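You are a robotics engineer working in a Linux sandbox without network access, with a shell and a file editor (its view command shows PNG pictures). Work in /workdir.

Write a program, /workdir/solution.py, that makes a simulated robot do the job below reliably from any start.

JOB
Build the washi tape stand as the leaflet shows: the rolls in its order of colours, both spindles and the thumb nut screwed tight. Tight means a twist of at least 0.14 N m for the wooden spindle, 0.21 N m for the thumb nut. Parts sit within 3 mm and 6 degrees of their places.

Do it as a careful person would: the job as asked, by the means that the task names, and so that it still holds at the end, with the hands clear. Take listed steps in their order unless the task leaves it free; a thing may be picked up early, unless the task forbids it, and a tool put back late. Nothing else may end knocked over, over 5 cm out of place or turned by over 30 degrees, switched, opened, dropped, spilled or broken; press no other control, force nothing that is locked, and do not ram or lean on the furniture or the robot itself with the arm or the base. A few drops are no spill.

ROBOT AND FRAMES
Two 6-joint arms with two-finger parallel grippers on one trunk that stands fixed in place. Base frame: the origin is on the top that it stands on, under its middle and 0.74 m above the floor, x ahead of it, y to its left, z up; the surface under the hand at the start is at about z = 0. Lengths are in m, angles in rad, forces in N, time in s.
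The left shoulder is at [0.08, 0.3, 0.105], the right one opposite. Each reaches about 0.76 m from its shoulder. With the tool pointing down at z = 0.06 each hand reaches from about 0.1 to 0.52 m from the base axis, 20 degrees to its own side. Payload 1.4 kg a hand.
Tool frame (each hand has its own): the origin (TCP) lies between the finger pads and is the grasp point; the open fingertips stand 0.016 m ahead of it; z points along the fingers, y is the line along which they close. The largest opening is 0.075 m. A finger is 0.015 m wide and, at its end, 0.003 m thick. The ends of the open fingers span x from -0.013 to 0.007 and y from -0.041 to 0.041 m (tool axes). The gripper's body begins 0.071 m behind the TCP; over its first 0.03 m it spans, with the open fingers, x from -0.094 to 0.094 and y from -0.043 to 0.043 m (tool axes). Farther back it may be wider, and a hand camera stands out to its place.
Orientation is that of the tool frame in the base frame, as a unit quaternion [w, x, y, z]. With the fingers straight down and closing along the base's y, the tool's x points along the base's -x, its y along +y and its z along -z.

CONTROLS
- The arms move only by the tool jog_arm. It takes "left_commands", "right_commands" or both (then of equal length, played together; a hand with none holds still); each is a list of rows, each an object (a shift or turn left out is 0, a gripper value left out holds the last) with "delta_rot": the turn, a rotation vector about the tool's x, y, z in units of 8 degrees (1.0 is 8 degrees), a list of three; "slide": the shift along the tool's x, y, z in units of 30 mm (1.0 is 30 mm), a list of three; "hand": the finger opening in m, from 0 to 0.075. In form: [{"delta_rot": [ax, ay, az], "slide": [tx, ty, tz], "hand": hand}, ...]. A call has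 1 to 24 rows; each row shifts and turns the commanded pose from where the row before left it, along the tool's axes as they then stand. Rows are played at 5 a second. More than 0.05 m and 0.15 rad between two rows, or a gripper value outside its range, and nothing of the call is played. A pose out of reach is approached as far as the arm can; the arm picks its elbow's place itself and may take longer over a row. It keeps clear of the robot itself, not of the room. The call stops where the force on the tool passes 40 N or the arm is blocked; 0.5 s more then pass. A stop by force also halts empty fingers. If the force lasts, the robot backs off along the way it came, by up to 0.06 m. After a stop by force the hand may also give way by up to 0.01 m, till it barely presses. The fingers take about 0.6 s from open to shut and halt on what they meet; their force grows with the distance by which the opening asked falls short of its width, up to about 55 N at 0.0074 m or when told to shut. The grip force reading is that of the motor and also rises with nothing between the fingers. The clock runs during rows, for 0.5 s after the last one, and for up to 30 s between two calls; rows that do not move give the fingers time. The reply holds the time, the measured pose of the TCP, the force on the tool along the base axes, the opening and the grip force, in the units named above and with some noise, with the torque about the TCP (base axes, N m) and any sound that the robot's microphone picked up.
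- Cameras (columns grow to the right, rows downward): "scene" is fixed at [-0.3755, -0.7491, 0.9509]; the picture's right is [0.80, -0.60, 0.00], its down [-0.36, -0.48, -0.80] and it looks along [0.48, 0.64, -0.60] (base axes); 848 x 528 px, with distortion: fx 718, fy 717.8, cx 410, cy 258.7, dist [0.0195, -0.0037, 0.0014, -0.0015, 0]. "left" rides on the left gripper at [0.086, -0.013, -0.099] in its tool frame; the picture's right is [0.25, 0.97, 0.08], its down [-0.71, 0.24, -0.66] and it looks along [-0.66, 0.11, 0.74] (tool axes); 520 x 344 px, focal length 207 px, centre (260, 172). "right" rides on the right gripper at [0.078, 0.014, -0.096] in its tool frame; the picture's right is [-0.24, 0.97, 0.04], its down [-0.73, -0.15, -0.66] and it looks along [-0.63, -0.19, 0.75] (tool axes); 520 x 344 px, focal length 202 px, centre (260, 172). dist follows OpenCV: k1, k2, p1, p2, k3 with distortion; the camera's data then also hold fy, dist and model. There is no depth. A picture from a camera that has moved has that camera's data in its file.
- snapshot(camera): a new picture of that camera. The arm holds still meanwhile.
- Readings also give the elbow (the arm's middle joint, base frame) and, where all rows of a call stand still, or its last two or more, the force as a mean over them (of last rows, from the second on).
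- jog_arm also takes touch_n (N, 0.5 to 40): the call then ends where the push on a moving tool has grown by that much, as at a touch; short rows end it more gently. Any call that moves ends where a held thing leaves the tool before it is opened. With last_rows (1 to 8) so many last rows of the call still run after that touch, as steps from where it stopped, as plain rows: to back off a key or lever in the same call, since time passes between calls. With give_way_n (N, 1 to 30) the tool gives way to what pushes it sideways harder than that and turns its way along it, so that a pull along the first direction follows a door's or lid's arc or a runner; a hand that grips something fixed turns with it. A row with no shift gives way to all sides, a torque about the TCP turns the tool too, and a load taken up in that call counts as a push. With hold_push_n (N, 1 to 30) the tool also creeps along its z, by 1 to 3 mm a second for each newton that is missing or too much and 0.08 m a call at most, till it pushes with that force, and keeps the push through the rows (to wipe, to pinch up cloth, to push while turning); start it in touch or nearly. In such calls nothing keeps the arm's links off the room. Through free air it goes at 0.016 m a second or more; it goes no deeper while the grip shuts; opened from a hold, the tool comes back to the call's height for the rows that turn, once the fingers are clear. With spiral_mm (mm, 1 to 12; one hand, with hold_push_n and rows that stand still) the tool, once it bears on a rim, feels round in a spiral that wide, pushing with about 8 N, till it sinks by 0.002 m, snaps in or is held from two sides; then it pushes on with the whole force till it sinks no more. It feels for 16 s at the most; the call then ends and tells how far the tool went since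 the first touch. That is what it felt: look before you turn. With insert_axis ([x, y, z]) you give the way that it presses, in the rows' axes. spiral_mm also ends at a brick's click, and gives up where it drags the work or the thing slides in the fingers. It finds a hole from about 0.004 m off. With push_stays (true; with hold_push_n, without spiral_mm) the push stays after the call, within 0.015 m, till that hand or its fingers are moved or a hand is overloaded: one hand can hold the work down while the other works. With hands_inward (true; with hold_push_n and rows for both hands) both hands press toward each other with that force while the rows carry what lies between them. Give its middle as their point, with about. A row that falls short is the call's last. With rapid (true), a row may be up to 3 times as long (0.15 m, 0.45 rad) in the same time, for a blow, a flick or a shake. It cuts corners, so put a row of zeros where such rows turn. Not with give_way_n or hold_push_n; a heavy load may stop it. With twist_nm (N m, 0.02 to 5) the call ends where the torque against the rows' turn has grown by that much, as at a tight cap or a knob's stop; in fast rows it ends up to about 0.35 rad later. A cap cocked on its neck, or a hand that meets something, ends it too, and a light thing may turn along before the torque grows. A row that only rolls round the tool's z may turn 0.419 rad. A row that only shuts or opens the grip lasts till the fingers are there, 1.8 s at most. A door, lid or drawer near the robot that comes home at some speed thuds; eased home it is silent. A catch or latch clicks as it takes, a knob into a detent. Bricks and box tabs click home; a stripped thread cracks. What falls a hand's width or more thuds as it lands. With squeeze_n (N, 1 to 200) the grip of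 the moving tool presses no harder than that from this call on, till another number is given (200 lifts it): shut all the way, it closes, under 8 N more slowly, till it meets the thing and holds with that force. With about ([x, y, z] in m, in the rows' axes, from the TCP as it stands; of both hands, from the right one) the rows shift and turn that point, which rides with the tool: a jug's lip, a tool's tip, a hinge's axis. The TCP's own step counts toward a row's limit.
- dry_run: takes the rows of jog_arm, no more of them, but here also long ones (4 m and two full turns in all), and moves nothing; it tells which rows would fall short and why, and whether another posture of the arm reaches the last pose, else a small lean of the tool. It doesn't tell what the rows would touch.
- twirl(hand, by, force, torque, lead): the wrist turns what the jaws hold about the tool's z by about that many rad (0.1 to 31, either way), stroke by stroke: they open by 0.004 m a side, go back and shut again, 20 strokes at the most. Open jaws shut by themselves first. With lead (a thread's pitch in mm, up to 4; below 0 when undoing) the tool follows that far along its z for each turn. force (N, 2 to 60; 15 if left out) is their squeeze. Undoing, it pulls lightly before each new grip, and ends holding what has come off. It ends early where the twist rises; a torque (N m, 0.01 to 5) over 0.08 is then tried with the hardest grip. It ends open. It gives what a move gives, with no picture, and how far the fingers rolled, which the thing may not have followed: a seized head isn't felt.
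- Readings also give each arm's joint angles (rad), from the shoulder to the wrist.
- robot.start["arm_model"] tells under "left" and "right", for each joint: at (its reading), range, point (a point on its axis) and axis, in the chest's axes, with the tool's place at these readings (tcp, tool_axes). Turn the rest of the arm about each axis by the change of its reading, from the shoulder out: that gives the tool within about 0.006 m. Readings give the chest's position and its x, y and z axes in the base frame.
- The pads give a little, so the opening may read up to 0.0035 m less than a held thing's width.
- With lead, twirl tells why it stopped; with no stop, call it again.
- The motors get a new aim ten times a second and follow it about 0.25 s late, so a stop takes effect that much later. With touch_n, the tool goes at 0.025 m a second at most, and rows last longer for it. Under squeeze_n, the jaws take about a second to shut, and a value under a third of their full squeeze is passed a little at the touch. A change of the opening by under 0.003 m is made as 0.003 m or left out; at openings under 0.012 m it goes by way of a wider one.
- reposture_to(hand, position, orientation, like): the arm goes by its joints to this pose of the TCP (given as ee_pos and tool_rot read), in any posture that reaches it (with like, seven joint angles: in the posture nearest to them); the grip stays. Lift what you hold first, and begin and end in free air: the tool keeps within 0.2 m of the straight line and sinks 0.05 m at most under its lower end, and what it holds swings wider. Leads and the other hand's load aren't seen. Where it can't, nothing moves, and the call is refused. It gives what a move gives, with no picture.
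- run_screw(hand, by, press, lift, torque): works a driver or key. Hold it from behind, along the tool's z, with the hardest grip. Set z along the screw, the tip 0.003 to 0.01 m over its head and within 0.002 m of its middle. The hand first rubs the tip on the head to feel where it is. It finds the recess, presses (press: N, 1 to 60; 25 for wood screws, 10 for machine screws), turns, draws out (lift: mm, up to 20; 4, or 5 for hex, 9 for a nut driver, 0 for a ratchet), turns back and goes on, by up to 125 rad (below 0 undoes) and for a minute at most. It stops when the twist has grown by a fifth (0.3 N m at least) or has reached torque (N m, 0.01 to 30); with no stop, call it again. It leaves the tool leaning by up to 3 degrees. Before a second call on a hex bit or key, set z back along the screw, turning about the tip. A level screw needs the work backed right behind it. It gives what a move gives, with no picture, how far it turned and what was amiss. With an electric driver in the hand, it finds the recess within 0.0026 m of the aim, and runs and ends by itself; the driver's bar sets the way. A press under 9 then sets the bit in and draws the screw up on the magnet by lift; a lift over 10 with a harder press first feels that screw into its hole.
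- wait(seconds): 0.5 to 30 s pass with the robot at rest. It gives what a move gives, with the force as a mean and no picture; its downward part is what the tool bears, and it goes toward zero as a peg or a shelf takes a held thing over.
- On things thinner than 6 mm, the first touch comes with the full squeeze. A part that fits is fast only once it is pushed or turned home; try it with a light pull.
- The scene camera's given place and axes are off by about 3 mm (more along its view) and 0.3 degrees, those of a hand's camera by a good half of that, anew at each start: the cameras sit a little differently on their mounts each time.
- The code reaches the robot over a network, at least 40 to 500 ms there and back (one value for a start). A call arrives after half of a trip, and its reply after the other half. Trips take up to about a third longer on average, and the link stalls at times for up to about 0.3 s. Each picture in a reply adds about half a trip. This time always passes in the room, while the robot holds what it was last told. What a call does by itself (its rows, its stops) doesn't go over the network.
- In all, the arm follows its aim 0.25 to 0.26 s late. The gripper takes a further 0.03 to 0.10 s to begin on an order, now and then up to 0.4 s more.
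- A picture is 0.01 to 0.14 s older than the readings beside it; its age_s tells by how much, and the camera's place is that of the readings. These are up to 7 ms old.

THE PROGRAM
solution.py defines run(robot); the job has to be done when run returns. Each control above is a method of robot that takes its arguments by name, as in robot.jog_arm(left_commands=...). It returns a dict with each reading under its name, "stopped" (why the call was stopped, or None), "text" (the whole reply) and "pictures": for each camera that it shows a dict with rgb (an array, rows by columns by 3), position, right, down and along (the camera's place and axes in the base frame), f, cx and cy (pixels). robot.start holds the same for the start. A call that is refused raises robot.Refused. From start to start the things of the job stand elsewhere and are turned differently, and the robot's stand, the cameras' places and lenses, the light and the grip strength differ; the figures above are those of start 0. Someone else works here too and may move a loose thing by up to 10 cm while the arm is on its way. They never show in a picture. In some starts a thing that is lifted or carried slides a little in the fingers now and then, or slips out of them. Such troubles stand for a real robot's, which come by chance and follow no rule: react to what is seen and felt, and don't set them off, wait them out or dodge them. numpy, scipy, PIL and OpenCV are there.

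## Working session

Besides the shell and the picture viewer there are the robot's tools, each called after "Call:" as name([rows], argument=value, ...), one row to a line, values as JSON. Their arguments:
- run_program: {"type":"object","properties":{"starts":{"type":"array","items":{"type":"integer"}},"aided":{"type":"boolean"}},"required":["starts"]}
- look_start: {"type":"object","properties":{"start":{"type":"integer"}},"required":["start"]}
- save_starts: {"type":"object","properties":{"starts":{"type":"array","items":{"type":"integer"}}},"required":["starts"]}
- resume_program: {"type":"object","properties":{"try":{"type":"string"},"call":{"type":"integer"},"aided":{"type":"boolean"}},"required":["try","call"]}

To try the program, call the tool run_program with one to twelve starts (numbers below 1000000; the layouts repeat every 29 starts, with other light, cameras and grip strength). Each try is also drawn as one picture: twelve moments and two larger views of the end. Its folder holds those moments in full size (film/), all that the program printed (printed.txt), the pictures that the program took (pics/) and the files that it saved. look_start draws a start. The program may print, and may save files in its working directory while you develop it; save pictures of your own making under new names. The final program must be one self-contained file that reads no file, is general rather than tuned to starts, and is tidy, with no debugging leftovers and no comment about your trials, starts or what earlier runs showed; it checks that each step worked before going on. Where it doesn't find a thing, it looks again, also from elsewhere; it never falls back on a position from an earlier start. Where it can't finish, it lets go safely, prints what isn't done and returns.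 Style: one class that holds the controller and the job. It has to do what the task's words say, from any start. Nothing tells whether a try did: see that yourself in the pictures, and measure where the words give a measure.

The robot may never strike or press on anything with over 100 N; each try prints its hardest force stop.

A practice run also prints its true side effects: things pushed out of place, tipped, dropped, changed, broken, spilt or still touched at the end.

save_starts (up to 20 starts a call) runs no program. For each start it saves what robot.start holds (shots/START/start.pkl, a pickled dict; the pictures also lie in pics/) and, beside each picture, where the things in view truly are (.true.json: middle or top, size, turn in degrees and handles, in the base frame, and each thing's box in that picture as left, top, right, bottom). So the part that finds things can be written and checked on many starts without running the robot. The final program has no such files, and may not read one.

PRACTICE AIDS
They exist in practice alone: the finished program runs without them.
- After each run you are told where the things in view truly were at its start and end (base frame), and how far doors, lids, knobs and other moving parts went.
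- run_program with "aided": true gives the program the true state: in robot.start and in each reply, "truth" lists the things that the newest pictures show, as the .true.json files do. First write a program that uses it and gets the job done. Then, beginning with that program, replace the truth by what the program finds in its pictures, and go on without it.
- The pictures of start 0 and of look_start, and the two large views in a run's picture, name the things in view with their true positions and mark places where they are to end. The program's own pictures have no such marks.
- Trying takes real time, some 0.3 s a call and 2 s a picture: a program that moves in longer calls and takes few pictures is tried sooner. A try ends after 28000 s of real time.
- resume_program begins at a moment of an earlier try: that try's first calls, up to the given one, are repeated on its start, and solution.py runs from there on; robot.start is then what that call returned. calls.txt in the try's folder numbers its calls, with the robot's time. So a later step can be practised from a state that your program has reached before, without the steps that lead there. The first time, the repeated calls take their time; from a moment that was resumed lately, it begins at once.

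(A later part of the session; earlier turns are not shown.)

```bash
cd /workdir && sed -n 830,1220p final.py
```

```text
        shift = self._best_shift(figure, part, outline, spread)
        change = doubt @ centre.T @ np.linalg.solve(spread + 0.1 * np.eye(2), shift)
        if length(shift) > 1.5:
            outline = self._outline(view, part, p + change[:3], spin(change[3:]) @ R)
            if outline is None:
                return None
        for reach in (3.0, 2.0, 1.5):
            points = p + change[:3] + outline.points @ (spin(change[3:]) @ R).T
            outline.pixels = project(view, points)
            offsets, drops = self._find_edges(figure, part, outline, reach)
            found = drops > max(0.04, 0.2 * np.median(drops))
            slopes = np.einsum("ni,nij->nj", outline.normals, pixel_motion(view, points, p + change[:3]))
            targets = offsets + slopes @ change
            # More unknowns take up what many edges may have in common: a small shift, a swelling, a change of size.
            size = np.sum((outline.pixels - outline.pixels.mean(0)) * outline.normals, 1)
            slopes = np.c_[slopes, 0.15 * outline.normals, 0.25 * outline.silhouette, 0.25 * ~outline.silhouette,
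                           (0.03 if part.colour else 0.005) * size]
            misfit = offsets
            for _ in range(3):
                weights = outline.weights * found / (1 + (misfit / (0.3 * reach)) ** 2) / 0.35 ** 2
                full, pulls = slopes.T * weights @ slopes, slopes.T @ (weights * targets)
                common = np.linalg.inv(full[6:, 6:] + np.eye(5))
                information = full[:6, :6] - full[:6, 6:] @ common @ full[6:, :6]
                pull = pulls[:6] - full[:6, 6:] @ common @ pulls[6:]
                change = doubt @ np.linalg.solve(np.eye(6) + information @ doubt, pull)
                shared = common @ (pulls[6:] - full[6:, :6] @ change)
                misfit = targets - slopes @ np.r_[change, np.clip(shared, -2.5, 2.5)]
        good = found & (np.abs(misfit) < 0.8)
        # Brass has no edge where it mirrors the black fingers or the base.
        dim = ~good & (sample(figure, outline.pixels[None])[0, :, 0] < 0.1)
        excused = 0.6 * outline.weights @ dim if part.colour == "brass" and part.carrier else 0
        score = outline.weights @ good / (outline.extent - excused)
        inside = (outline.pixels - 1.5 * outline.normals)[good & outline.silhouette]
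        if not len(inside) or not self._has_colour(view, part, inside, hue_slack):
            score = 0.0
        facing = outline.normals.T * outline.weights
        all_round = eigvalsh(facing * good @ outline.normals, facing @ outline.normals + 0.5 * np.eye(2))[0]
        return Record(p=p + change[:3], R=spin(change[3:]) @ R, score=score, all_round=min(all_round, score),
                      share=outline.share, extent=outline.extent, information=information, pull=pull)

    @staticmethod
    def _has_colour(view, part, pixels, slack):
        colours = sample(view.image, pixels[None])[sample(view.glare, pixels[None]) < 0.2]
        if len(colours) < 0.1 * len(pixels):
            return part.colour in ("brass", "wood")
        saturations = np.abs(chroma(colours)) / (colours.max(1) + 0.05)
        if part.colour is None:
            return np.median(saturations) < 0.2
        # Where strong light washes a colour out, its hue is false.
        tint = chroma(colours) @ np.minimum(saturations / 0.3, 1) ** 6
        rivals = [hue_error(tint, colour) for layer in ROLL_LAYERS for colour in layer if part.kind == "roll"]
        tolerance = min(rivals + [14 if part.colour == "wood" else 25]) + slack
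        return hue_error(tint, part.colour) <= tolerance and np.percentile(saturations, 70) > 0.11

    def _track(self, view, part, search=True):
        """Look for a part where it should be, and learn from it. The view keeps how well it matched."""
        p, R = self._frame(part)
        motion = self._relative_motion(view, part, p)
        doubt = motion @ self.covariance @ motion.T
        fit = self._fit(view, part, p, R, doubt, hue_slack=9)
        if fit is None:
            return
        view.scores[part.name] = fit.score
        if search and (self._follow_push(view, part, fit) or self._follow_overturn(view, part, fit)
                       or self._follow_slide(view, part, fit, doubt)):
            self._track(view, part, search=False)
        elif fit.score >= MATCH:
            part.misses = 0
            self._learn(motion, fit.information, fit.pull)
            self._place_camera(view)
        elif fit.score < MISMATCH and fit.share > 0.8 and unit(view.p - p)[2] > 0.35:
            part.misses += 1

    def _follow_push(self, view, part, unmoved):
        """Tell whether a view shows that a part on the table has been pushed or turned a little, and follow it."""
        if part.carrier or unmoved.score >= MATCH or unmoved.share <= 0.5:
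            return False
        doubt = self._resting_doubt(part.kind, part.R, 0.006, 0.06)
        turns = np.linspace(-0.3, 0.3, 7) if doubt[5, 5] > doubt[4, 4] else [0.0]
        fits = [self._fit(view, part, part.p, about("z", turn) @ part.R, doubt) for turn in turns]
        fits = [fit for fit in fits if fit and fit.score > 0.8 and fit.share > 0.5 and fit.extent > 35]
        if fits:
            fit = max(fits, key=lambda each: each.score)
            part.p, part.R = fit.p, fit.R
            self.covariance[part.slot, part.slot] += doubt
        return bool(fits)

    def _follow_overturn(self, view, part, fit):
        """Tell whether a close view shows that the nut lies the other way up, and follow it.

        Its hole opens level with its rim when it is upright, and higher by the collar when it is overturned.
        """
        if part.kind != "nut" or part.carrier or abs(part.R[2, 2]) < 0.99:
            return False
        if fit.score < MISMATCH or fit.share < 0.5 or length(view.p - fit.p) > 0.2:
            return False
        middle = UP * (NUT_HEIGHT + COLLAR_HEIGHT) / 2
        centre, contrasts = fit.p + fit.R @ middle, []
        rings = np.multiply.outer([0.002, 0.0038], about("z", np.arange(16) * np.pi / 8)[..., 0])
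        for mouth in (NUT_HEIGHT * UP - middle, middle):
            inner, outer = sample(view.image, project(view, centre + mouth + rings)).mean(2) + 0.001
            contrasts.append(max(np.mean(1 - inner / outer), 0.1))
        if (contrasts[1] - contrasts[0]) * part.R[2, 2] < 0.18:
            return False
        part.R = part.R @ OVERTURNED
        part.p = cast(view, project(view, centre), centre[2] + COLLAR_HEIGHT * part.R[2, 2]) - part.R @ middle
        self._add_doubt(part, [0.003, 0.003, 0, 0, 0, 0])
        return True

    def _follow_slide(self, view, part, unmoved, doubt):
        """Tell whether a view shows that a held part has slid a good way through the jaws, and follow it."""
        if not self._is_arm(part.carrier):
            return False
        p, R = self._frame(part)
        slides = np.arange(-part.shape.height / 4, part.shape.height / 2, 0.004)
        fits = [self._fit(view, part, p - slide * UP, R, doubt, hue_slack=9) for slide in slides]
        fit = max(filter(None, fits), key=lambda each: each.all_round, default=unmoved)
        if fit.all_round < max(unmoved.all_round + 0.2, 0.55) or length(fit.p - unmoved.p) < 0.004:
            return False
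        origin, axes = self._frame(part.carrier)
        part.p, part.R = (fit.p - origin) @ axes, axes.T @ fit.R
        return True

    @staticmethod
    def _in_sight(view, p):
        return in_frame(view, project(view, p), -40) and length(p - view.p) / view.focal[0] < 0.003

    def _study(self, view, last=()):
        """Track the known parts in a view: the nearest ones first, and those whose place is in question last."""
        in_sight = []
        for part in self._known_parts():
            p = self._frame(part)[0]
            if self._in_sight(view, p) and (length(view.p - p) < 0.3 or unit(view.p - p)[2] > 0.2):
                in_sight.append((any(part is other for other in last), length(p - view.p), len(in_sight), part))
        for *_, part in sorted(in_sight):
            self._track(view, part)
        return view

    # ---------------------------------------------------------------- finding parts

    def _patches(self, view, part):
        """The patches on the table that have a part's colour and about its size, as their middle pixel and heading."""
        brightness, tint = view.image @ np.full(3, 1 / 3, np.float32), self._figure(view, part.colour)[..., 1]
        if part.colour:
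            saturation = tint / (brightness + 0.2) * (tint > 0.93 * np.abs(view.tints))
            masks = [saturation > 0.12, saturation > 0.25]
        else:
            masks = [brightness < level for level in (0.35, 0.5, 0.62, 0.75)]
        unknown = np.ones(brightness.shape, np.uint8)
        for body, p, R, _ in self._bodies() if part.colour else []:
            if self._in_sight(view, p) and length(p - view.p) > 0.12:
                pixels = np.int32(project(view, p + body.edges[:, 0] @ R.T) + 0.5)
                cv2.fillConvexPoly(unknown, cv2.convexHull(pixels), 0)
        if part.colour:
            masks.append(masks[0] & cv2.erode(unknown, np.ones((3, 3))))
        for mask in masks:
            mask = cv2.morphologyEx(np.uint8(mask), cv2.MORPH_CLOSE if part.colour else cv2.MORPH_OPEN, np.ones((3, 3)))
            for contour in cv2.findContours(mask, cv2.RETR_LIST, cv2.CHAIN_APPROX_NONE)[0]:
                if len(contour) > 24 and cv2.contourArea(contour, True) < -50:
                    (x, y), sides, angle = cv2.minAreaRect(np.float32(cast(view, contour[:, 0], 0.01)[:, :2]))
                    size = max(sides) / (2 * part.shape.size)
                    if 0.5 < size < 2.2 and (TABLE[0, 0, :2] < (x, y)).all() and (TABLE[-1, -1, :2] > (x, y)).all():
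                        yield np.array(cv2.minAreaRect(contour)[0]), np.radians(angle + 90 * (sides[1] > sides[0]))

    @staticmethod
    def _lying(part, direction):
        """The orientation of a part that lies in a direction, and the height of its middle."""
        if part.kind == "bar":
            return about("z", direction), BAR_HEIGHT / 2
        return about("z", direction) @ about("y", np.pi / 2), GRIPS[part.kind].width / 2

    def _ways_to_rest(self, part, direction, fallen):
        """How a part may rest with its length in a direction. One that has fallen may lean or stand on its edge."""
        ways = [(about("z", direction), part.shape.middle[2])]
        if part.kind in ("spindle", "tube"):
            ways += [self._lying(part, direction + turn) for turn in (0, np.pi)]
        if fallen:
            leans = spin(0.008 / part.shape.size * about("z", direction + np.arange(4) * np.pi / 2)[..., 0])
            ways = [(lean @ R, height + 0.008) for R, height in ways[-2:] for lean in leans]
            ways += [self._lying(part, turn) for turn in np.arange(0, 6.2, 0.52) if part.kind in ("roll", "nut")]
        return ways

    def _is_over_plate(self, point):
        return self.base.p is not None and (np.abs((point - self.base.p) @ self.base.R)[:2] < PLATE_HALF).all()

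    def _is_taken(self, point, part, margin):
        """Whether another part or a leaflet is known to be at a point."""
        for body, p, R, _ in self._bodies(part):
            local = (point - p) @ R
            if min(distance_to(body.solids, local), length(local - body.middle) - 0.01) < margin:
                return True
        return self.bare.any() and point[0] > np.interp(point[1], TABLE[0, :, 1], self.wall) + 0.005

    def _evidence(self, part, p, R, views, penalty=0.4):
        """How strongly some views speak for a part resting at a pose. A view that speaks against it costs a penalty."""
        doubt = self._resting_doubt(part.kind, R, 0.002, 0.04)
        fits = [self._fit(view, part, p, R, doubt) for view in views if self._in_sight(view, p)]
        return sum(max(fit.score - 0.55, -penalty) * fit.share * min(fit.extent / 50, 1) for fit in fits if fit)

    def _refine(self, part, fit, views):
        """Improve the pose of a leaning part, which no one view tells well, by other views."""
        doubt = np.linalg.inv(np.linalg.inv(self._resting_doubt(part.kind, fit.R, 0.007, 0.12)) + 0.1 * fit.information)
        for view in 2 * views:
            new = self._in_sight(view, fit.p) and self._fit(view, part, fit.p, fit.R, doubt)
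            if new and new.score > MATCH:
                fit.p, fit.R = new.p, new.R
                doubt = np.linalg.inv(np.linalg.inv(doubt) + 0.1 * new.information)

    def _sightings(self, part, views, fallen):
        """Fits of a part to single views, at places where nothing else is known to be. Each comes with its view."""
        places = []
        for view in views:
            for pixel, direction in self._patches(view, part):
                for R, height in self._ways_to_rest(part, direction, fallen):
                    middle = cast(view, pixel, height + PLATE_TOP)
                    if not self._is_over_plate(middle):
                        middle = cast(view, pixel, height)
                    p = middle - R @ part.shape.middle
                    if sum(length(place - p) < 0.012 for place in places) > (12 if fallen else 3):
                        continue
                    if fallen or not self._is_taken(middle + (0.007 - height) * UP, part, 0.006):
                        fit = self._fit(view, part, p, R, self._resting_doubt(part.kind, R, 0.004, 0.12))
                        if fit and fit.score > 0.65 and fit.share > 0.6:
                            places.append(fit.p)
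                            if is_askew(fit.R):
                                self._refine(part, fit, views)
                            if not self._is_taken(fit.p + fit.R @ part.shape.middle, part, 0.002):
                                yield fit, view

    def _find(self, part, views, needed, fallen=False):
        """Search views for a part that rests on the table or the base. Tells whether there was the evidence needed."""
        part.p, part.carrier, part.misses = None, None, 0
        penalty = 0.4 if needed > 0.4 else 0.05
        candidates = [(self._evidence(part, fit.p, fit.R, views, penalty) * (0.75 if anyhow else 1), fit, view)
                      for anyhow in {False, fallen} for fit, view in self._sightings(part, views, anyhow)]
        evidence, fit, view = max(candidates, key=lambda candidate: candidate[0], default=(0, None, None))
        if evidence < needed:
            return False
        self._rest(part, fit.p, fit.R, 0.05, 0.3)
        with self._recalled(view):
            self._learn(self._relative_motion(view, part, part.p), fit.information, np.zeros(6))
        self.covariance[part.slot, part.slot] += self._resting_doubt(part.kind, part.R, 0.001, 0.02)
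        return True

    @contextmanager
    def _recalled(self, view):
        """For a while, take an arm to be as it was when its camera took a view."""
        arm = view.arm or self.left
        present = arm.q, arm.play
        arm.q, arm.play = view.posture or present
        yield
        arm.q, arm.play = present

    def _read_label(self, views):
        """Turn the base's frame so that its label faces -y. Tells whether the views show on which side that is."""
        p, R = self._frame(self.base)
        along = np.linspace(-0.07, 0.07, 57)
        on_label, off_label = np.abs(along) < LABEL_HALF - 0.003, np.abs(along) > LABEL_HALF + 0.005
        vote = 0.0
        for view in views:
            side = np.sign((view.p - p) @ R[:, 1])
            points = p + np.c_[along, 0 * along + side * (PLATE_HALF[1] + 0.0005), 0 * along + 0.0105] @ R.T
            shown = ~self._hidden(view, points, self._bodies(self.base))
            if min(shown[on_label].sum(), shown[off_label].sum()) > 8:
                brightness = sample(view.image, project(view, points)[None])[0].mean(1)
                contrast = np.median(brightness[shown & on_label]) - np.median(brightness[shown & off_label])
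                ray = view.p - points.mean(0)
                height = 0.012 * view.focal[0] * abs(ray @ R[:, 1]) / (ray @ ray)
                vote += side * np.clip(height - 2.5, 0, 3) * np.clip(contrast / 0.07 - 1, -1, 2)
        if vote > 0:
            self.base.R = R @ about("z", np.pi)
        return abs(vote) > 4

    def _map_table(self, views):
        """Find where the table is bare but for the kit, and from that where the leaflets stand."""
        seen, plain = np.zeros((2, *TABLE.shape[:2]))
        for view in views:
            pixels, rays = project(view, TABLE), view.p - TABLE
            weight = (unit(rays)[..., 2] > 0.45) * in_frame(view, pixels) * view.focal[0] / length(rays)
            if view.arm:
                weight *= sample(self.cameras[view.arm.name].clear, pixels)
            else:
                weight *= [~self._behind_robot(view, row) for row in TABLE]
            smooth = cv2.GaussianBlur(view.image, (0, 0), 0.8)
            brightness = smooth.mean(2)
            rough = cv2.morphologyEx(brightness, cv2.MORPH_GRADIENT, np.ones((5, 5))) > 0.11 * brightness
            odd = rough | (np.abs(chroma(smooth)) > 0.09 * brightness) | (brightness < 0.5)
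            seen += weight
            plain += weight * sample(np.float32(~odd), pixels)
        bare = (plain > 0.5 * seen) | (self._room(TABLE) < 0.014)
        bare = cv2.morphologyEx(np.uint8(bare), cv2.MORPH_OPEN, cv2.getStructuringElement(cv2.MORPH_ELLIPSE, (7, 7)))
        regions = cv2.connectedComponents(bare)[1]
        self.bare = regions == np.bincount(regions[(self._room(TABLE) < 0.01) & (bare > 0)], minlength=1).argmax()
        far = TABLE[:, 0, 0] > NEAREST_WALL
        open_ahead = cv2.morphologyEx(np.uint8(self.bare), cv2.MORPH_CLOSE, np.ones((9, 9)))[far]
        self.wall = NEAREST_WALL + CELL * np.cumprod(open_ahead, 0).sum(0)
        # At its left end the bare stretch is cut short by the table's edge, which is no wall.
        left_end = np.flatnonzero(self.wall > NEAREST_WALL + 0.03).max(initial=0) - int(0.07 / CELL)
        self.wall[left_end:] = np.maximum.accumulate(self.wall[left_end:])

    def _room(self, points, without=None):
        """How far points on the table are from the nearest part."""
        return np.min([distance_to(body.solids, (points + 0.007 * UP - p) @ R)
                       for body, p, R, _ in self._bodies(without)], 0)

    # ---------------------------------------------------------------- moving

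    def _clearance(self, arm, q, gap, spare=(), load=None):
        """For rows of joint angles, how far the hand and its load keep from the table, from the known things, from the
        robot's body, and from what may lie where the table is not known to be bare."""
        balls = gripper_hull(gap, arm.side)
        if load:
            points = load.shape.edges[::len(load.shape.edges) // 60 | 1, 0] @ load.R.T + load.p
            balls = np.r_[balls, np.c_[points, np.zeros(len(points))]]
        p, R, joints, axes = self._true_arm(arm, q)
        wrist_motor = joints[:, 4] + 0.07 * arm.side * axes[:, 4]
        forearm = np.concatenate([np.linspace(joints[:, 2], joints[:, 3], 7, axis=1),
                                  *np.linspace(joints[:, 3:5].swapaxes(0, 1), wrist_motor, 4, axis=2)], 1)
        points = np.concatenate([p[:, None] + balls[:, :3] @ R.transpose(0, 2, 1), forearm], 1)
        radii = np.r_[balls[:, 3], np.full(forearm.shape[1], 0.04)]
        wall = np.interp(points[..., 1], TABLE[0, :, 1], self.wall)
        nearest = (wall - points[..., 0]) * np.cos(0.47) + np.minimum(points[..., 2], 0.25) * np.sin(0.47)
        nearest = np.minimum(nearest, points[..., 1] - RIGHT_LIMIT)
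        near, body = points[..., 0] < 0.2, np.full(nearest.shape, np.inf)
        if near.any():
            # The robot guards the arms' feet by where it reads the hand to be.
            read, (p, R) = points.copy(), self._forward(arm, q)[:2]
            read[:, :len(balls)] = p[:, None] + balls[:, :3] @ R.transpose(0, 2, 1)
            body[near] = np.minimum(distance_to(TRUNK + self._other(arm).parked_solids, points[near]),
                                    distance_to(self.feet, read[near]))
        for part in self._known_parts():
            if part is not load and not any(part is other for other in spare):
                origin, axes = self._frame(part)
                near = length(points - origin - axes @ part.shape.middle) < part.shape.size + radii + 0.025
                local = (points[near] - origin) @ axes
                nearest[near] = np.minimum(nearest[near], distance_to(part.shape.solids, local))
        height = points[..., 2] - radii
        return np.array([height - self.floor, np.minimum(nearest - radii, 0.025), body - radii,
                         np.where(self._is_bare(points), np.inf, height - CLUTTER_HEIGHT)]).min(2)

    def _is_bare(self, points):
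        cells = np.clip(np.round((points - TABLE[0, 0])[..., :2] / CELL).astype(int), 0, np.array(self.bare.shape) - 1)
        return self.bare[cells[..., 0], cells[..., 1]]

    def _raised(self, arm, q, rise):
        """A posture above another, with the tool leaning outward where the wrist can bend no farther."""
        p, R = self._forward(arm, q)[:2]
        radial = (p - arm.origin) * [1, 1, 0]
        inward = unit(radial) * np.interp(length(radial), [0.12, 0.25, 0.5], [-0.8, 0, 1])
        return np.clip(self._inverse(arm, p + rise * (UP - inward), R), *(arm.limits + [0.03, -0.03]).T) if rise else q

    @staticmethod
    def _way(path):
        """Postures at short steps along a path of postures."""
        return np.concatenate([np.linspace(a, b, int(np.abs(b - a) @ [16, 16, 12, 8, 8, 4]) + 2)[1:]
                               for a, b in zip(path, path[1:])])

    def _route(self, arm, goal, gap):
        """The lowest path to a posture that keeps clear of things. If no height is enough, it is bent round them."""
        ends = np.array([arm.q, goal])
        places = self._forward(arm, ends)[0]
        tight = np.minimum(self._clearance(arm, ends, gap, load=arm.held), np.c_[[0, 0, 0.01, 0]])[:, None] - 0.001

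        def lack(path):
            way = self._way(path)
            wanted = np.minimum((tight + 0.2 * length(self._forward(arm, way)[0][:, None] - places)).min(2), 0.02)
            lacking = np.maximum(wanted - self._clearance(arm, way, gap, load=arm.held), 0).max(0)
            return lacking.max() + lacking.mean()

        best, least = None, np.inf
        for up, down in sorted(product((0, 0.03, 0.07, 0.12, 0.18), repeat=2), key=sum):
            path = np.array([arm.q, self._raised(arm, arm.q, up), self._raised(arm, goal, down), goal])
            if least > 0.002 and (lacking := lack(path)) < least - 0.002:
                best, least = path, lacking
        if least > 0.004:
            best = np.insert(best, 2, best[1:3].mean(0), 0)
        for _ in range(400):
            path, k = best.copy(), self.random.integers(1, len(best) - 1)
            bend = self.random.normal(size=6) * self.random.choice([0, 0.05, 0.3], 6)
            path[k] = np.clip(path[k] + bend, *(arm.limits + [0.03, -0.03]).T)
            detour = length(np.diff(path, axis=0)).sum() - length(np.diff(best, axis=0)).sum()
            if least > 0.004 and (lacking := lack(path)) < least - 0.003 * detour:
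                best, least = path, lacking
        return [q for q, last in zip(best[1:-1], best) if (q != last).any() and (q != goal).any()] + [goal]

    def _travel(self, arm, goal, opening=None):
        opening = None if arm.held else opening
        gap = arm.gap if opening is None else max(opening, arm.gap)
        if self._leeway(arm, goal) < -0.15:
            raise RuntimeError("a pose is out of reach")
        route = self._route(arm, goal, gap)
```

```bash
cd /workdir && sed -n 1220,1590p final.py
```

```text
        route = self._route(arm, goal, gap)
        way = np.r_[[arm.q], self._way([arm.q, *route])]
        try:
            self._follow(arm, route, opening)
        except RuntimeError:
            # Back off from whatever the arm may have met.
            reached = np.abs(way - arm.q).sum(1).argmin()
            self._follow(arm, way[reached::-1][:4])
            raise

    def _admits(self, arm, p, R, gap):
        """Whether the robot lets its tool come to a pose that may be near its own body."""
        q = self._joints_for(arm, p + np.outer([0.015, 0], UP), R)
        if self._clearance(arm, q, gap)[2].min() > BODY_DOUBT:
            return True
        self._make_way_for(arm)
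        way = self._way([arm.q, *self._route(arm, q[0], gap)])
        rows = self._rows(arm, [arm.q, *way[np.linspace(0, len(way) - 1, 23).astype(int)], q[1]], gap)
        return "last pose" not in self.robot.dry_run(**{f"{arm.name}_commands": rows})["text"]

    def _glide(self, arm, p, R, **options):
        """Take the tool to a pose along a straight line."""
        start, axes = self._tool(arm)
        turn = rotation_vector(R @ axes.T)
        shares = np.linspace(0, 1, int(length(p - start) / 0.015) + 2)[1:, None]
        self._trace(arm, start + shares * (p - start), spin(shares * turn) @ axes, **options)

    def _trace(self, arm, p, R, **options):
        """Take the tool through some poses."""
        path = self._joints_for(arm, p, R)
        if self._leeway(arm, path).min() < -0.25:
            raise RuntimeError("a pose is out of reach")
        self._follow(arm, np.clip(path, *arm.limits.T), **options)

    def _headroom(self, arm, p, R, height):
        """How much of a height the tool can go straight up from a pose, within reach and off the robot's body."""
        heights = np.linspace(0, height, 9)
        q = self._joints_for(arm, p + np.outer(heights, UP), R)
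        body = self._clearance(arm, q, arm.gap)[2]
        free = (self._leeway(arm, q) > -0.15) & (body > min(body[0] - 0.003, 0.008)) | (heights < 0.016)
        return heights[np.cumprod(free).sum() - 1]

    def _rise(self, arm, height):
        p, R = self._tool(arm)
        self._glide(arm, p + self._headroom(arm, p, R, height) * UP, R)

    def _withdraw(self, arm):
        """Take a hand straight up from among the things."""
        self._rise(arm, max(ABOVE_ALL + 0.005 - self._tool(arm)[0][2], 0.01))

    def _nudge(self, arm, point, shift, tolerance=(0.0003, 0.0008, 0.0003), **options):
        """Shift a point that rides with the tool a little, sideways, up and outward each by one joint alone.

        Every move has some scatter, but a joint that need not move stays put by its friction. Tells whether any had to.
        """
        points, axes = self._true_arm(arm, arm.q)[2:]
        joints = [0, 1, 3]
        effects = np.cross(axes, point - points)[joints]
        turns = np.linalg.solve(effects.T, shift)
        q = arm.q.copy()
        q[joints] += turns * (np.abs(turns) * length(effects) > tolerance)
        if (q == arm.q).all():
            return False
        self._follow(arm, [q], **options)
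        return True

    def _settle(self, arm, p, tolerance):
        """Nudge the tool to a place that it has nearly reached."""
        for _ in range(4):
            tool = self._tool(arm)[0]
            if not self._nudge(arm, tool, p - tool, tolerance):
                break

    def _grip(self, arm, opening, **options):
        self._jog(arm, [{"hand": float(opening)}], **options)

    # ---------------------------------------------------------------- grasping

    @staticmethod
    def _holds(part, shifts=(0.0,)):
        """A part's poses in the tool frame when it is pinched at each tilt, and at some shifts along its length.

        A thin part is pinched nearer to the fingertips, so that they clear the table where it lies.
        """
        grip = GRIPS[part.kind]
        pinch = PINCH + [0, 0, max(0.010 - grip.width / 2, 0)]
        R = (about("y", np.tile(TILTS, len(shifts))) @ TOOL_DOWN).transpose(0, 2, 1)
        along = R[..., 0] if part.kind == "bar" else R[..., 2]
        return pinch - grip.height * R[..., 2] - np.repeat(shifts, len(TILTS))[:, None] * along, R

    def _reaches(self, arm, part, holds, p, R, rises):
        """How an arm can have a part at a pose, and at some heights above it.

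        For each hold (None: the present one) and each turn about the part's own axis it gives the tool's pose and a
        cost, which is infinite where the arm cannot reach or would run into something. After setbacks, chance has a
        say in it.
        """
        holds = holds or (part.p[None], part.R[None])
        turns = about("z", np.arange(0, 6.28, np.pi if part.kind == "bar" else TURN_STEP))
        tool_R = R @ turns @ holds[1].transpose(0, 2, 1)[:, None]
        tool_p = p - (tool_R @ holds[0][:, None, :, None])[..., 0]
        q = self._joints_for(arm, tool_p + np.array(rises)[:, None, None, None] * UP, tool_R)
        leeway = np.minimum(self._leeway(arm, q), q[..., 2] - arm.crook - LEAST_BEND).min(0)
        cost = np.full(leeway.shape, np.inf)
        ok = (leeway > 0.03) & (tool_R[..., 2, 2] < -0.3) & (np.abs(tool_R[..., 2, 1]) < 0.14)
        if ok.any():
            floor, room, body, clutter = self._clearance(arm, q[0][ok], part.opening, spare=[part])
            room += 0.0005 * min(self.setbacks, 4)
            cost[ok] = (np.where((floor > -0.001) & (room > 0.001) & (body > -BODY_DOUBT), 0, np.inf)
                        + 0.004 / (np.abs(room) + 0.001) + np.maximum(2 - body / BODY_DOUBT, 0) ** 3 / 2
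                        + 0.02 / leeway[ok] + 4 * (1 + tool_R[ok][:, 2, 2]) + 0.1 * np.abs(q[0][ok][:, 5])
                        - 20 * np.minimum(clutter, 0) + 0.5 * self.setbacks * self.random.random(len(room)))
        return Record(p=tool_p, R=tool_R, cost=cost)

    @staticmethod
    def _tool_for(arm, p, R, like):
        """The tool pose that puts the held part at a pose, turned about the part's axis to be nearest to `like`."""
        part = arm.held
        x = R.T @ like @ part.R[:, 0]
        turn = np.round(heading(x) / np.pi) * np.pi if part.kind == "bar" else heading(x)
        tool_R = R @ about("z", turn) @ part.R.T
        return p - tool_R @ part.p, tool_R

    @staticmethod
    def _feels(arm, part):
        """Whether the jaws are as far apart as a part is wide."""
        return -0.006 < arm.gap - GRIPS[part.kind].width < 0.002

    def _seize(self, arm, part, squeeze=None):
        self._grip(arm, 0, squeeze_n=squeeze or GRIPS[part.kind].squeeze)
        if not self._feels(arm, part):
            raise RuntimeError(f"the jaws missed the {part.name}")

    def _centre_in_jaws(self, part):
        """Tell the filter that the jaws have a part squarely between them."""
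        lever = GRIPS[part.kind].height * part.R[:, 2]
        lines = [part.R[:, 2], part.R[:, 0]][:2 if part.kind == "bar" else 1]
        across = np.eye(3)[1]
        slopes = np.array([np.r_[across, np.cross(lever, across)]]
                          + [np.r_[0, 0, 0, np.cross(line, across)] for line in lines])
        errors = np.array([part.p + lever] + lines)[:, 1]
        weights = np.array([0.0003, 0.006, 0.006][:len(errors)]) ** -2
        self._learn(slopes @ np.eye(len(self.covariance))[part.slot], np.diag(weights), -weights * errors)

    def _let_go(self, arm):
        part, arm.held = arm.held, None
        self._hand_over(part, None)
        self._grip(arm, part.opening)

    # ---------------------------------------------------------------- looking round

    def _park(self, arm):
        """Fold an arm away to its own side."""
        if np.abs(arm.parked - arm.q).max() > 0.1:
            self._travel(arm, arm.parked, FULL_OPENING)

    def _vantages(self, arm, points, count, facing):
        """Some postures high above the things from which, taken together, the hand's camera sees points well."""
        azimuth, reach, height, tilt, lean, roll = self.random.uniform(
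            [-1.5, 0.17, 0.16, 0, -0.3, -2], [1.5, 0.45, 0.27, 0.7, 0.3, 2], (2500, 6)).T
        turn = about("z", azimuth)
        q = self._joints_for(arm, arm.origin * [1, 1, 0] + reach[:, None] * turn[..., 0] + height[:, None] * UP,
                             turn @ about("y", -tilt) @ about("x", lean) @ about("z", roll) @ TOOL_DOWN)
        q = q[self._leeway(arm, q) > 0.05]
        q = q[self._clearance(arm, q, FULL_OPENING, load=arm.held).min(0) > 0.024]
        camera = self.cameras[arm.name]
        p, R = self._true_arm(arm, q)[:2]
        local = (points - p[:, None]) @ R
        rays = (local - camera.p) @ R.transpose(0, 2, 1)
        merit = sample(camera.clear, project(camera, local)) * np.clip(-2 * np.sum(unit(rays) * facing, -1) - 0.6, 0, 1)
        merit *= (0.3 / length(rays)) ** 2
        chosen = []
        for _ in range(count):
            chosen.append(np.argmin(np.exp(-1.5 * (merit + merit[chosen].sum(0))).sum(1)
                                    + sum(1e3 * (np.abs(q - q[k]).max(1) < 0.4) for k in chosen)))
        return sorted(q[chosen], key=lambda angles: (angles[5] > 0, angles[0] * np.sign(angles[5])))

    def _make_way_for(self, arm):
        self._park(self._other(arm))
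        self.busy = arm

    def _look_at(self, arm, points, count, facing=UP):
        """Look at some points from a number of places, and give the views one by one."""
        self._make_way_for(arm)
        for q in self._vantages(arm, points, count, facing):
            self._travel(arm, q, FULL_OPENING)
            yield self._study(self._snapshot(arm.name))

    def _look_everywhere(self):
        area = TABLE[12:-28:10, 15:-10:10].reshape(-1, 3)
        area = area[distance_to(TRUNK + self.feet, area + 0.01 * UP) > 0.01]
        for arm in self.arms.values():
            self._park(arm)
        yield self._study(self._snapshot("scene"))
        yield from self._look_at(self.right, area[area[:, 1] < 0.15], 4)
        yield from self._look_at(self.left, area[area[:, 1] > -0.15], 8)

    def _survey(self):
        """Find all parts, the table's free places and the front of the base. The rolls serve to calibrate the arms."""
        views = []
        for needed in (0.55, 0.45, 0.3):
            for view in self._look_everywhere():
                views.append(view)
                for roll in self.rolls:
                    if roll.p is None or roll.misses > 1:
                        self._find(roll, [view], 0.2)
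            for view in views:
                with self._recalled(view):
                    self._place_camera(view)
            for part in self.parts:
                if part.p is None or self._evidence(part, part.p, part.R, views) < needed:
                    self._find(part, views, needed)
            missing = [part.name for part in self.parts if part.p is None]
            if not missing:
                break
        else:
            raise RuntimeError("not found: " + ", ".join(missing))
        self._map_table(views)
        self.floor = 0.0
        self.covariance *= 2
        # From here on the left arm's foot fixes the table frame, so that the map stays true.
        foot = [OFFSET.start, STAND.start, STAND.start + 1, STAND.stop - 1]
        self._learn(np.eye(len(self.covariance))[foot], 1e7 * np.eye(len(foot)), np.zeros(len(foot)))
        self._find_front(views)

    def _find_front(self, views):
        for _ in range(5):
            if self._read_label(views):
                return
            sides = np.outer([1, -1], self.base.R[:, 1])
            views = views + list(self._look_at(self.busy, self.base.p + PLATE_HALF[1] * sides, 2, sides))
        raise RuntimeError("the label on the base cannot be seen")

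    def _find_on_seat(self, part, views):
        """Whether some views show a part on its seat."""
        if part is self.base or self.base.p is None:
            return False
        heights = part.seat.z + THREAD_LENGTH * np.array([0, 0.5, 1] if part.seat.twist else [0])
        evidence = [self._evidence(part, *self._over(part, height), views) for height in heights]
        if max(evidence) > 0.4:
            self._seat(part, heights[np.argmax(evidence)])
        return max(evidence) > 0.4

    def _find_again(self, part):
        """Look for a part that is not where it was: first round its last place, then all over the table."""
        searches = [(self._look_everywhere(), 0.55), (self._look_everywhere(), 0.35)]
        last, mounted = None if part.p is None else self._frame(part)[0], part.carrier is self.base
        if last is not None:
            around = last * [1, 1, 0] + np.mgrid[-2:3, -2:3, 0:1].reshape(3, -1).T * 0.045
            searches.insert(0, (self._look_at(self.busy, around, 4), 0.5))
        part.p, self.floor, views = None, ABOVE_ALL, []
        try:
            for search, needed in searches:
                views += search
                if self._find_on_seat(part, views) or self._find(part, views, needed, part is not self.base):
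                    break
        finally:
            part.misses, self.floor = 0, 0.0
        if part.p is None:
            if not mounted:
                raise RuntimeError(f"the {part.name} cannot be found")
            self._seat(part, part.seat.z)
        if last is not None and length(self._frame(part)[0] - last) < 0.004:
            self.false_alarms.add(part.name)
        if part is self.base:
            self._find_front(views)

    def _find_missing(self, needed):
        """Look for the loose parts, and for the one that is needed now, if they have been missed."""
        for part in [needed, *self.parts]:
            if (part.carrier is None or part is needed) and (part.p is None or part.misses > 1):
                self._find_again(part)

    def _is_gone(self, part, scores, needed=MISMATCH):
        """Whether a look has missed a part, unless that has proved wrong before in this step."""
        return scores.get(part.name, 1) < needed and part.name not in self.false_alarms

    def _look(self, arm, *last):
        """Take a picture with a hand's camera as it stands, allowing for things having been nudged."""
        for part in self._known_parts():
            if part.carrier is None:
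                self._add_doubt(part, [0.0002, 0.0002, 0, 0, 0, 0.002 * (part.kind in ("base", "bar"))])
        view = self._study(self._snapshot(arm.name), last)
        return view.scores

    # ---------------------------------------------------------------- fetching parts

    def _free_poses(self, part):
        """Some poses on bare table where a part could be put down to be taken again."""
        points = TABLE[45:115:4, ::4].reshape(-1, 3)
        edge = cv2.distanceTransform(np.uint8(self.bare), cv2.DIST_L2, 5)[45:115:4, ::4].ravel() * CELL
        reach = np.max([length((points - arm.origin)[:, :2]) for arm in self.arms.values()], 0)
        merit = np.minimum(np.minimum(self._room(points, part), edge), 0.08) - 0.15 * np.maximum(reach - 0.4, 0)
        spots = []
        for k in np.argsort(-merit)[:200]:
            if len(spots) < 10 and all(length(points[k] - spot) > 0.05 for spot in spots):
                spots.append(points[k])
        ways = [(np.eye(3), part.shape.middle[2])]
        if part.kind == "bar" or part.carrier or part.R[2, 2] < 0.7:
            ways += [self._lying(part, direction) for direction in np.arange(0.5, 6.28, np.pi / 3)]
            ways += [(OVERTURNED, NUT_HEIGHT - part.shape.middle[2])] * (part.kind == "nut")
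        for spot in spots:
            for R, height in ways:
                p = spot + height * UP - R @ part.shape.middle
                shadow = (p + part.shape.edges[::7, 0] @ R.T) * [1, 1, 0]
                if self._is_bare(shadow + 0.012 * unit(shadow - spot)).all() and self._room(shadow, part).min() > 0.015:
                    yield p, R

    def _plan(self, part, aside=()):
        """Choose the arm and the grasp for a part, if there is any, and the stop at which to put it down.

        There is no stop if the grasp can take it to its seat, unless it is only to be put at one of the poses `aside`.
        The nut first has to lie flat, where it shows which way up it is.
        """
        shifts = GRIPS[part.kind].shifts
        arms, holds = list(self.arms.values()), self._holds(part, shifts)
        off_centre = 20 * np.repeat(np.abs(shifts), len(TILTS))
        grasps = [self._reaches(arm, part, holds, part.p, part.R, (0, 0.035)) for arm in arms]
        here = np.array([reach.cost.min(1) for reach in grasps])
        there = np.where(off_centre, np.inf, [self._seat_reaches(arm, part, holds).cost.min(1) for arm in arms])
        stops, onward = [None], [there]
        must_stop = aside or (part.kind == "nut" and part.R[2, 2] < 0.99)
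        if must_stop or self.setbacks or (here + there).min() > there.min() + 2:
            stops += aside or self._free_poses(part)
            via = np.array([[self._reaches(arm, part, holds, *stop, (0, 0.035)).cost.min(1) for arm in arms]
                            for stop in stops[1:]]).reshape(-1, *there.shape) + off_centre
            leans = np.abs(TILTS - TILTS[:, None])
            leaning = np.where(leans <= GRIPS[part.kind].lean, 4 * leans, np.inf)
            down = (via.reshape(-1, 1, len(TILTS)) + leaning).min(2).reshape(via.shape)
            for _ in range(3):
                onward = [there, *(down + 1.2 + (via + np.min(onward, 0)).min((1, 2), keepdims=True))]
            if must_stop:
                onward = [there + np.inf, *(via if aside else onward[1:])]
        total = np.array([reach.cost for reach in grasps]) + np.min(onward, 0)[..., None]
        for best in np.argsort(total, None)[:min(np.isfinite(total).sum(), 30)]:
            a, hold, turn = np.unravel_index(best, total.shape)
            stop = stops[np.array(onward)[:, a, hold].argmin()]
            plan = Record(arm=arms[a], part=part, p=grasps[a].p[hold, turn], R=grasps[a].R[hold, turn], stop=stop)
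            if self._admits(plan.arm, plan.p, plan.R, part.opening):
                return plan
        return None

    def _plan_clearing(self, part):
        """A plan to put aside the loose part that most crowds a part or its seat."""
        crowded = np.array([part.p + part.R @ part.shape.middle, self._over(part, 0.05)[0]])

        def gap(other, pose=None):
            p, R = pose or (other.p, other.R)
            return distance_to(other.shape.solids, (crowded - p) @ R).min()

        for other in sorted((other for other in self.to_do if other is not part and other.carrier is None), key=gap):
            if self.setbacks and gap(other) < 0.07:
                poses = [pose for pose in self._free_poses(other) if gap(other, pose) > 0.075]
                if poses and (plan := self._plan(other, poses)):
                    return plan
        raise RuntimeError(f"no grasp takes the {part.name} to its place")

    def _pick(self, arm, part, p, R):
        """Take a part from the table with the tool at a pose, unless it turns out to lie the other way up."""
        self.handled = part
        offset, axes = (p - part.p) @ part.R, part.R.T @ R
        self._make_way_for(arm)
        hover = self._headroom(arm, p, R, 0.048)
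        self._travel(arm, self._joints_for(arm, p + hover * UP, R), part.opening)
        for rise, lower in ((hover, 0.012), (0.012, 0.002)):
            self.covariance[part.slot, part.slot] += self._resting_doubt(part.kind, part.R, 0.002, 0.03)
            if self._is_gone(part, self._look(arm, part)):
                raise RuntimeError(f"the {part.name} is not where it was")
            if (part.R @ axes)[2, 2] > 0:
                self._rise(arm, 0.03)
                return
```

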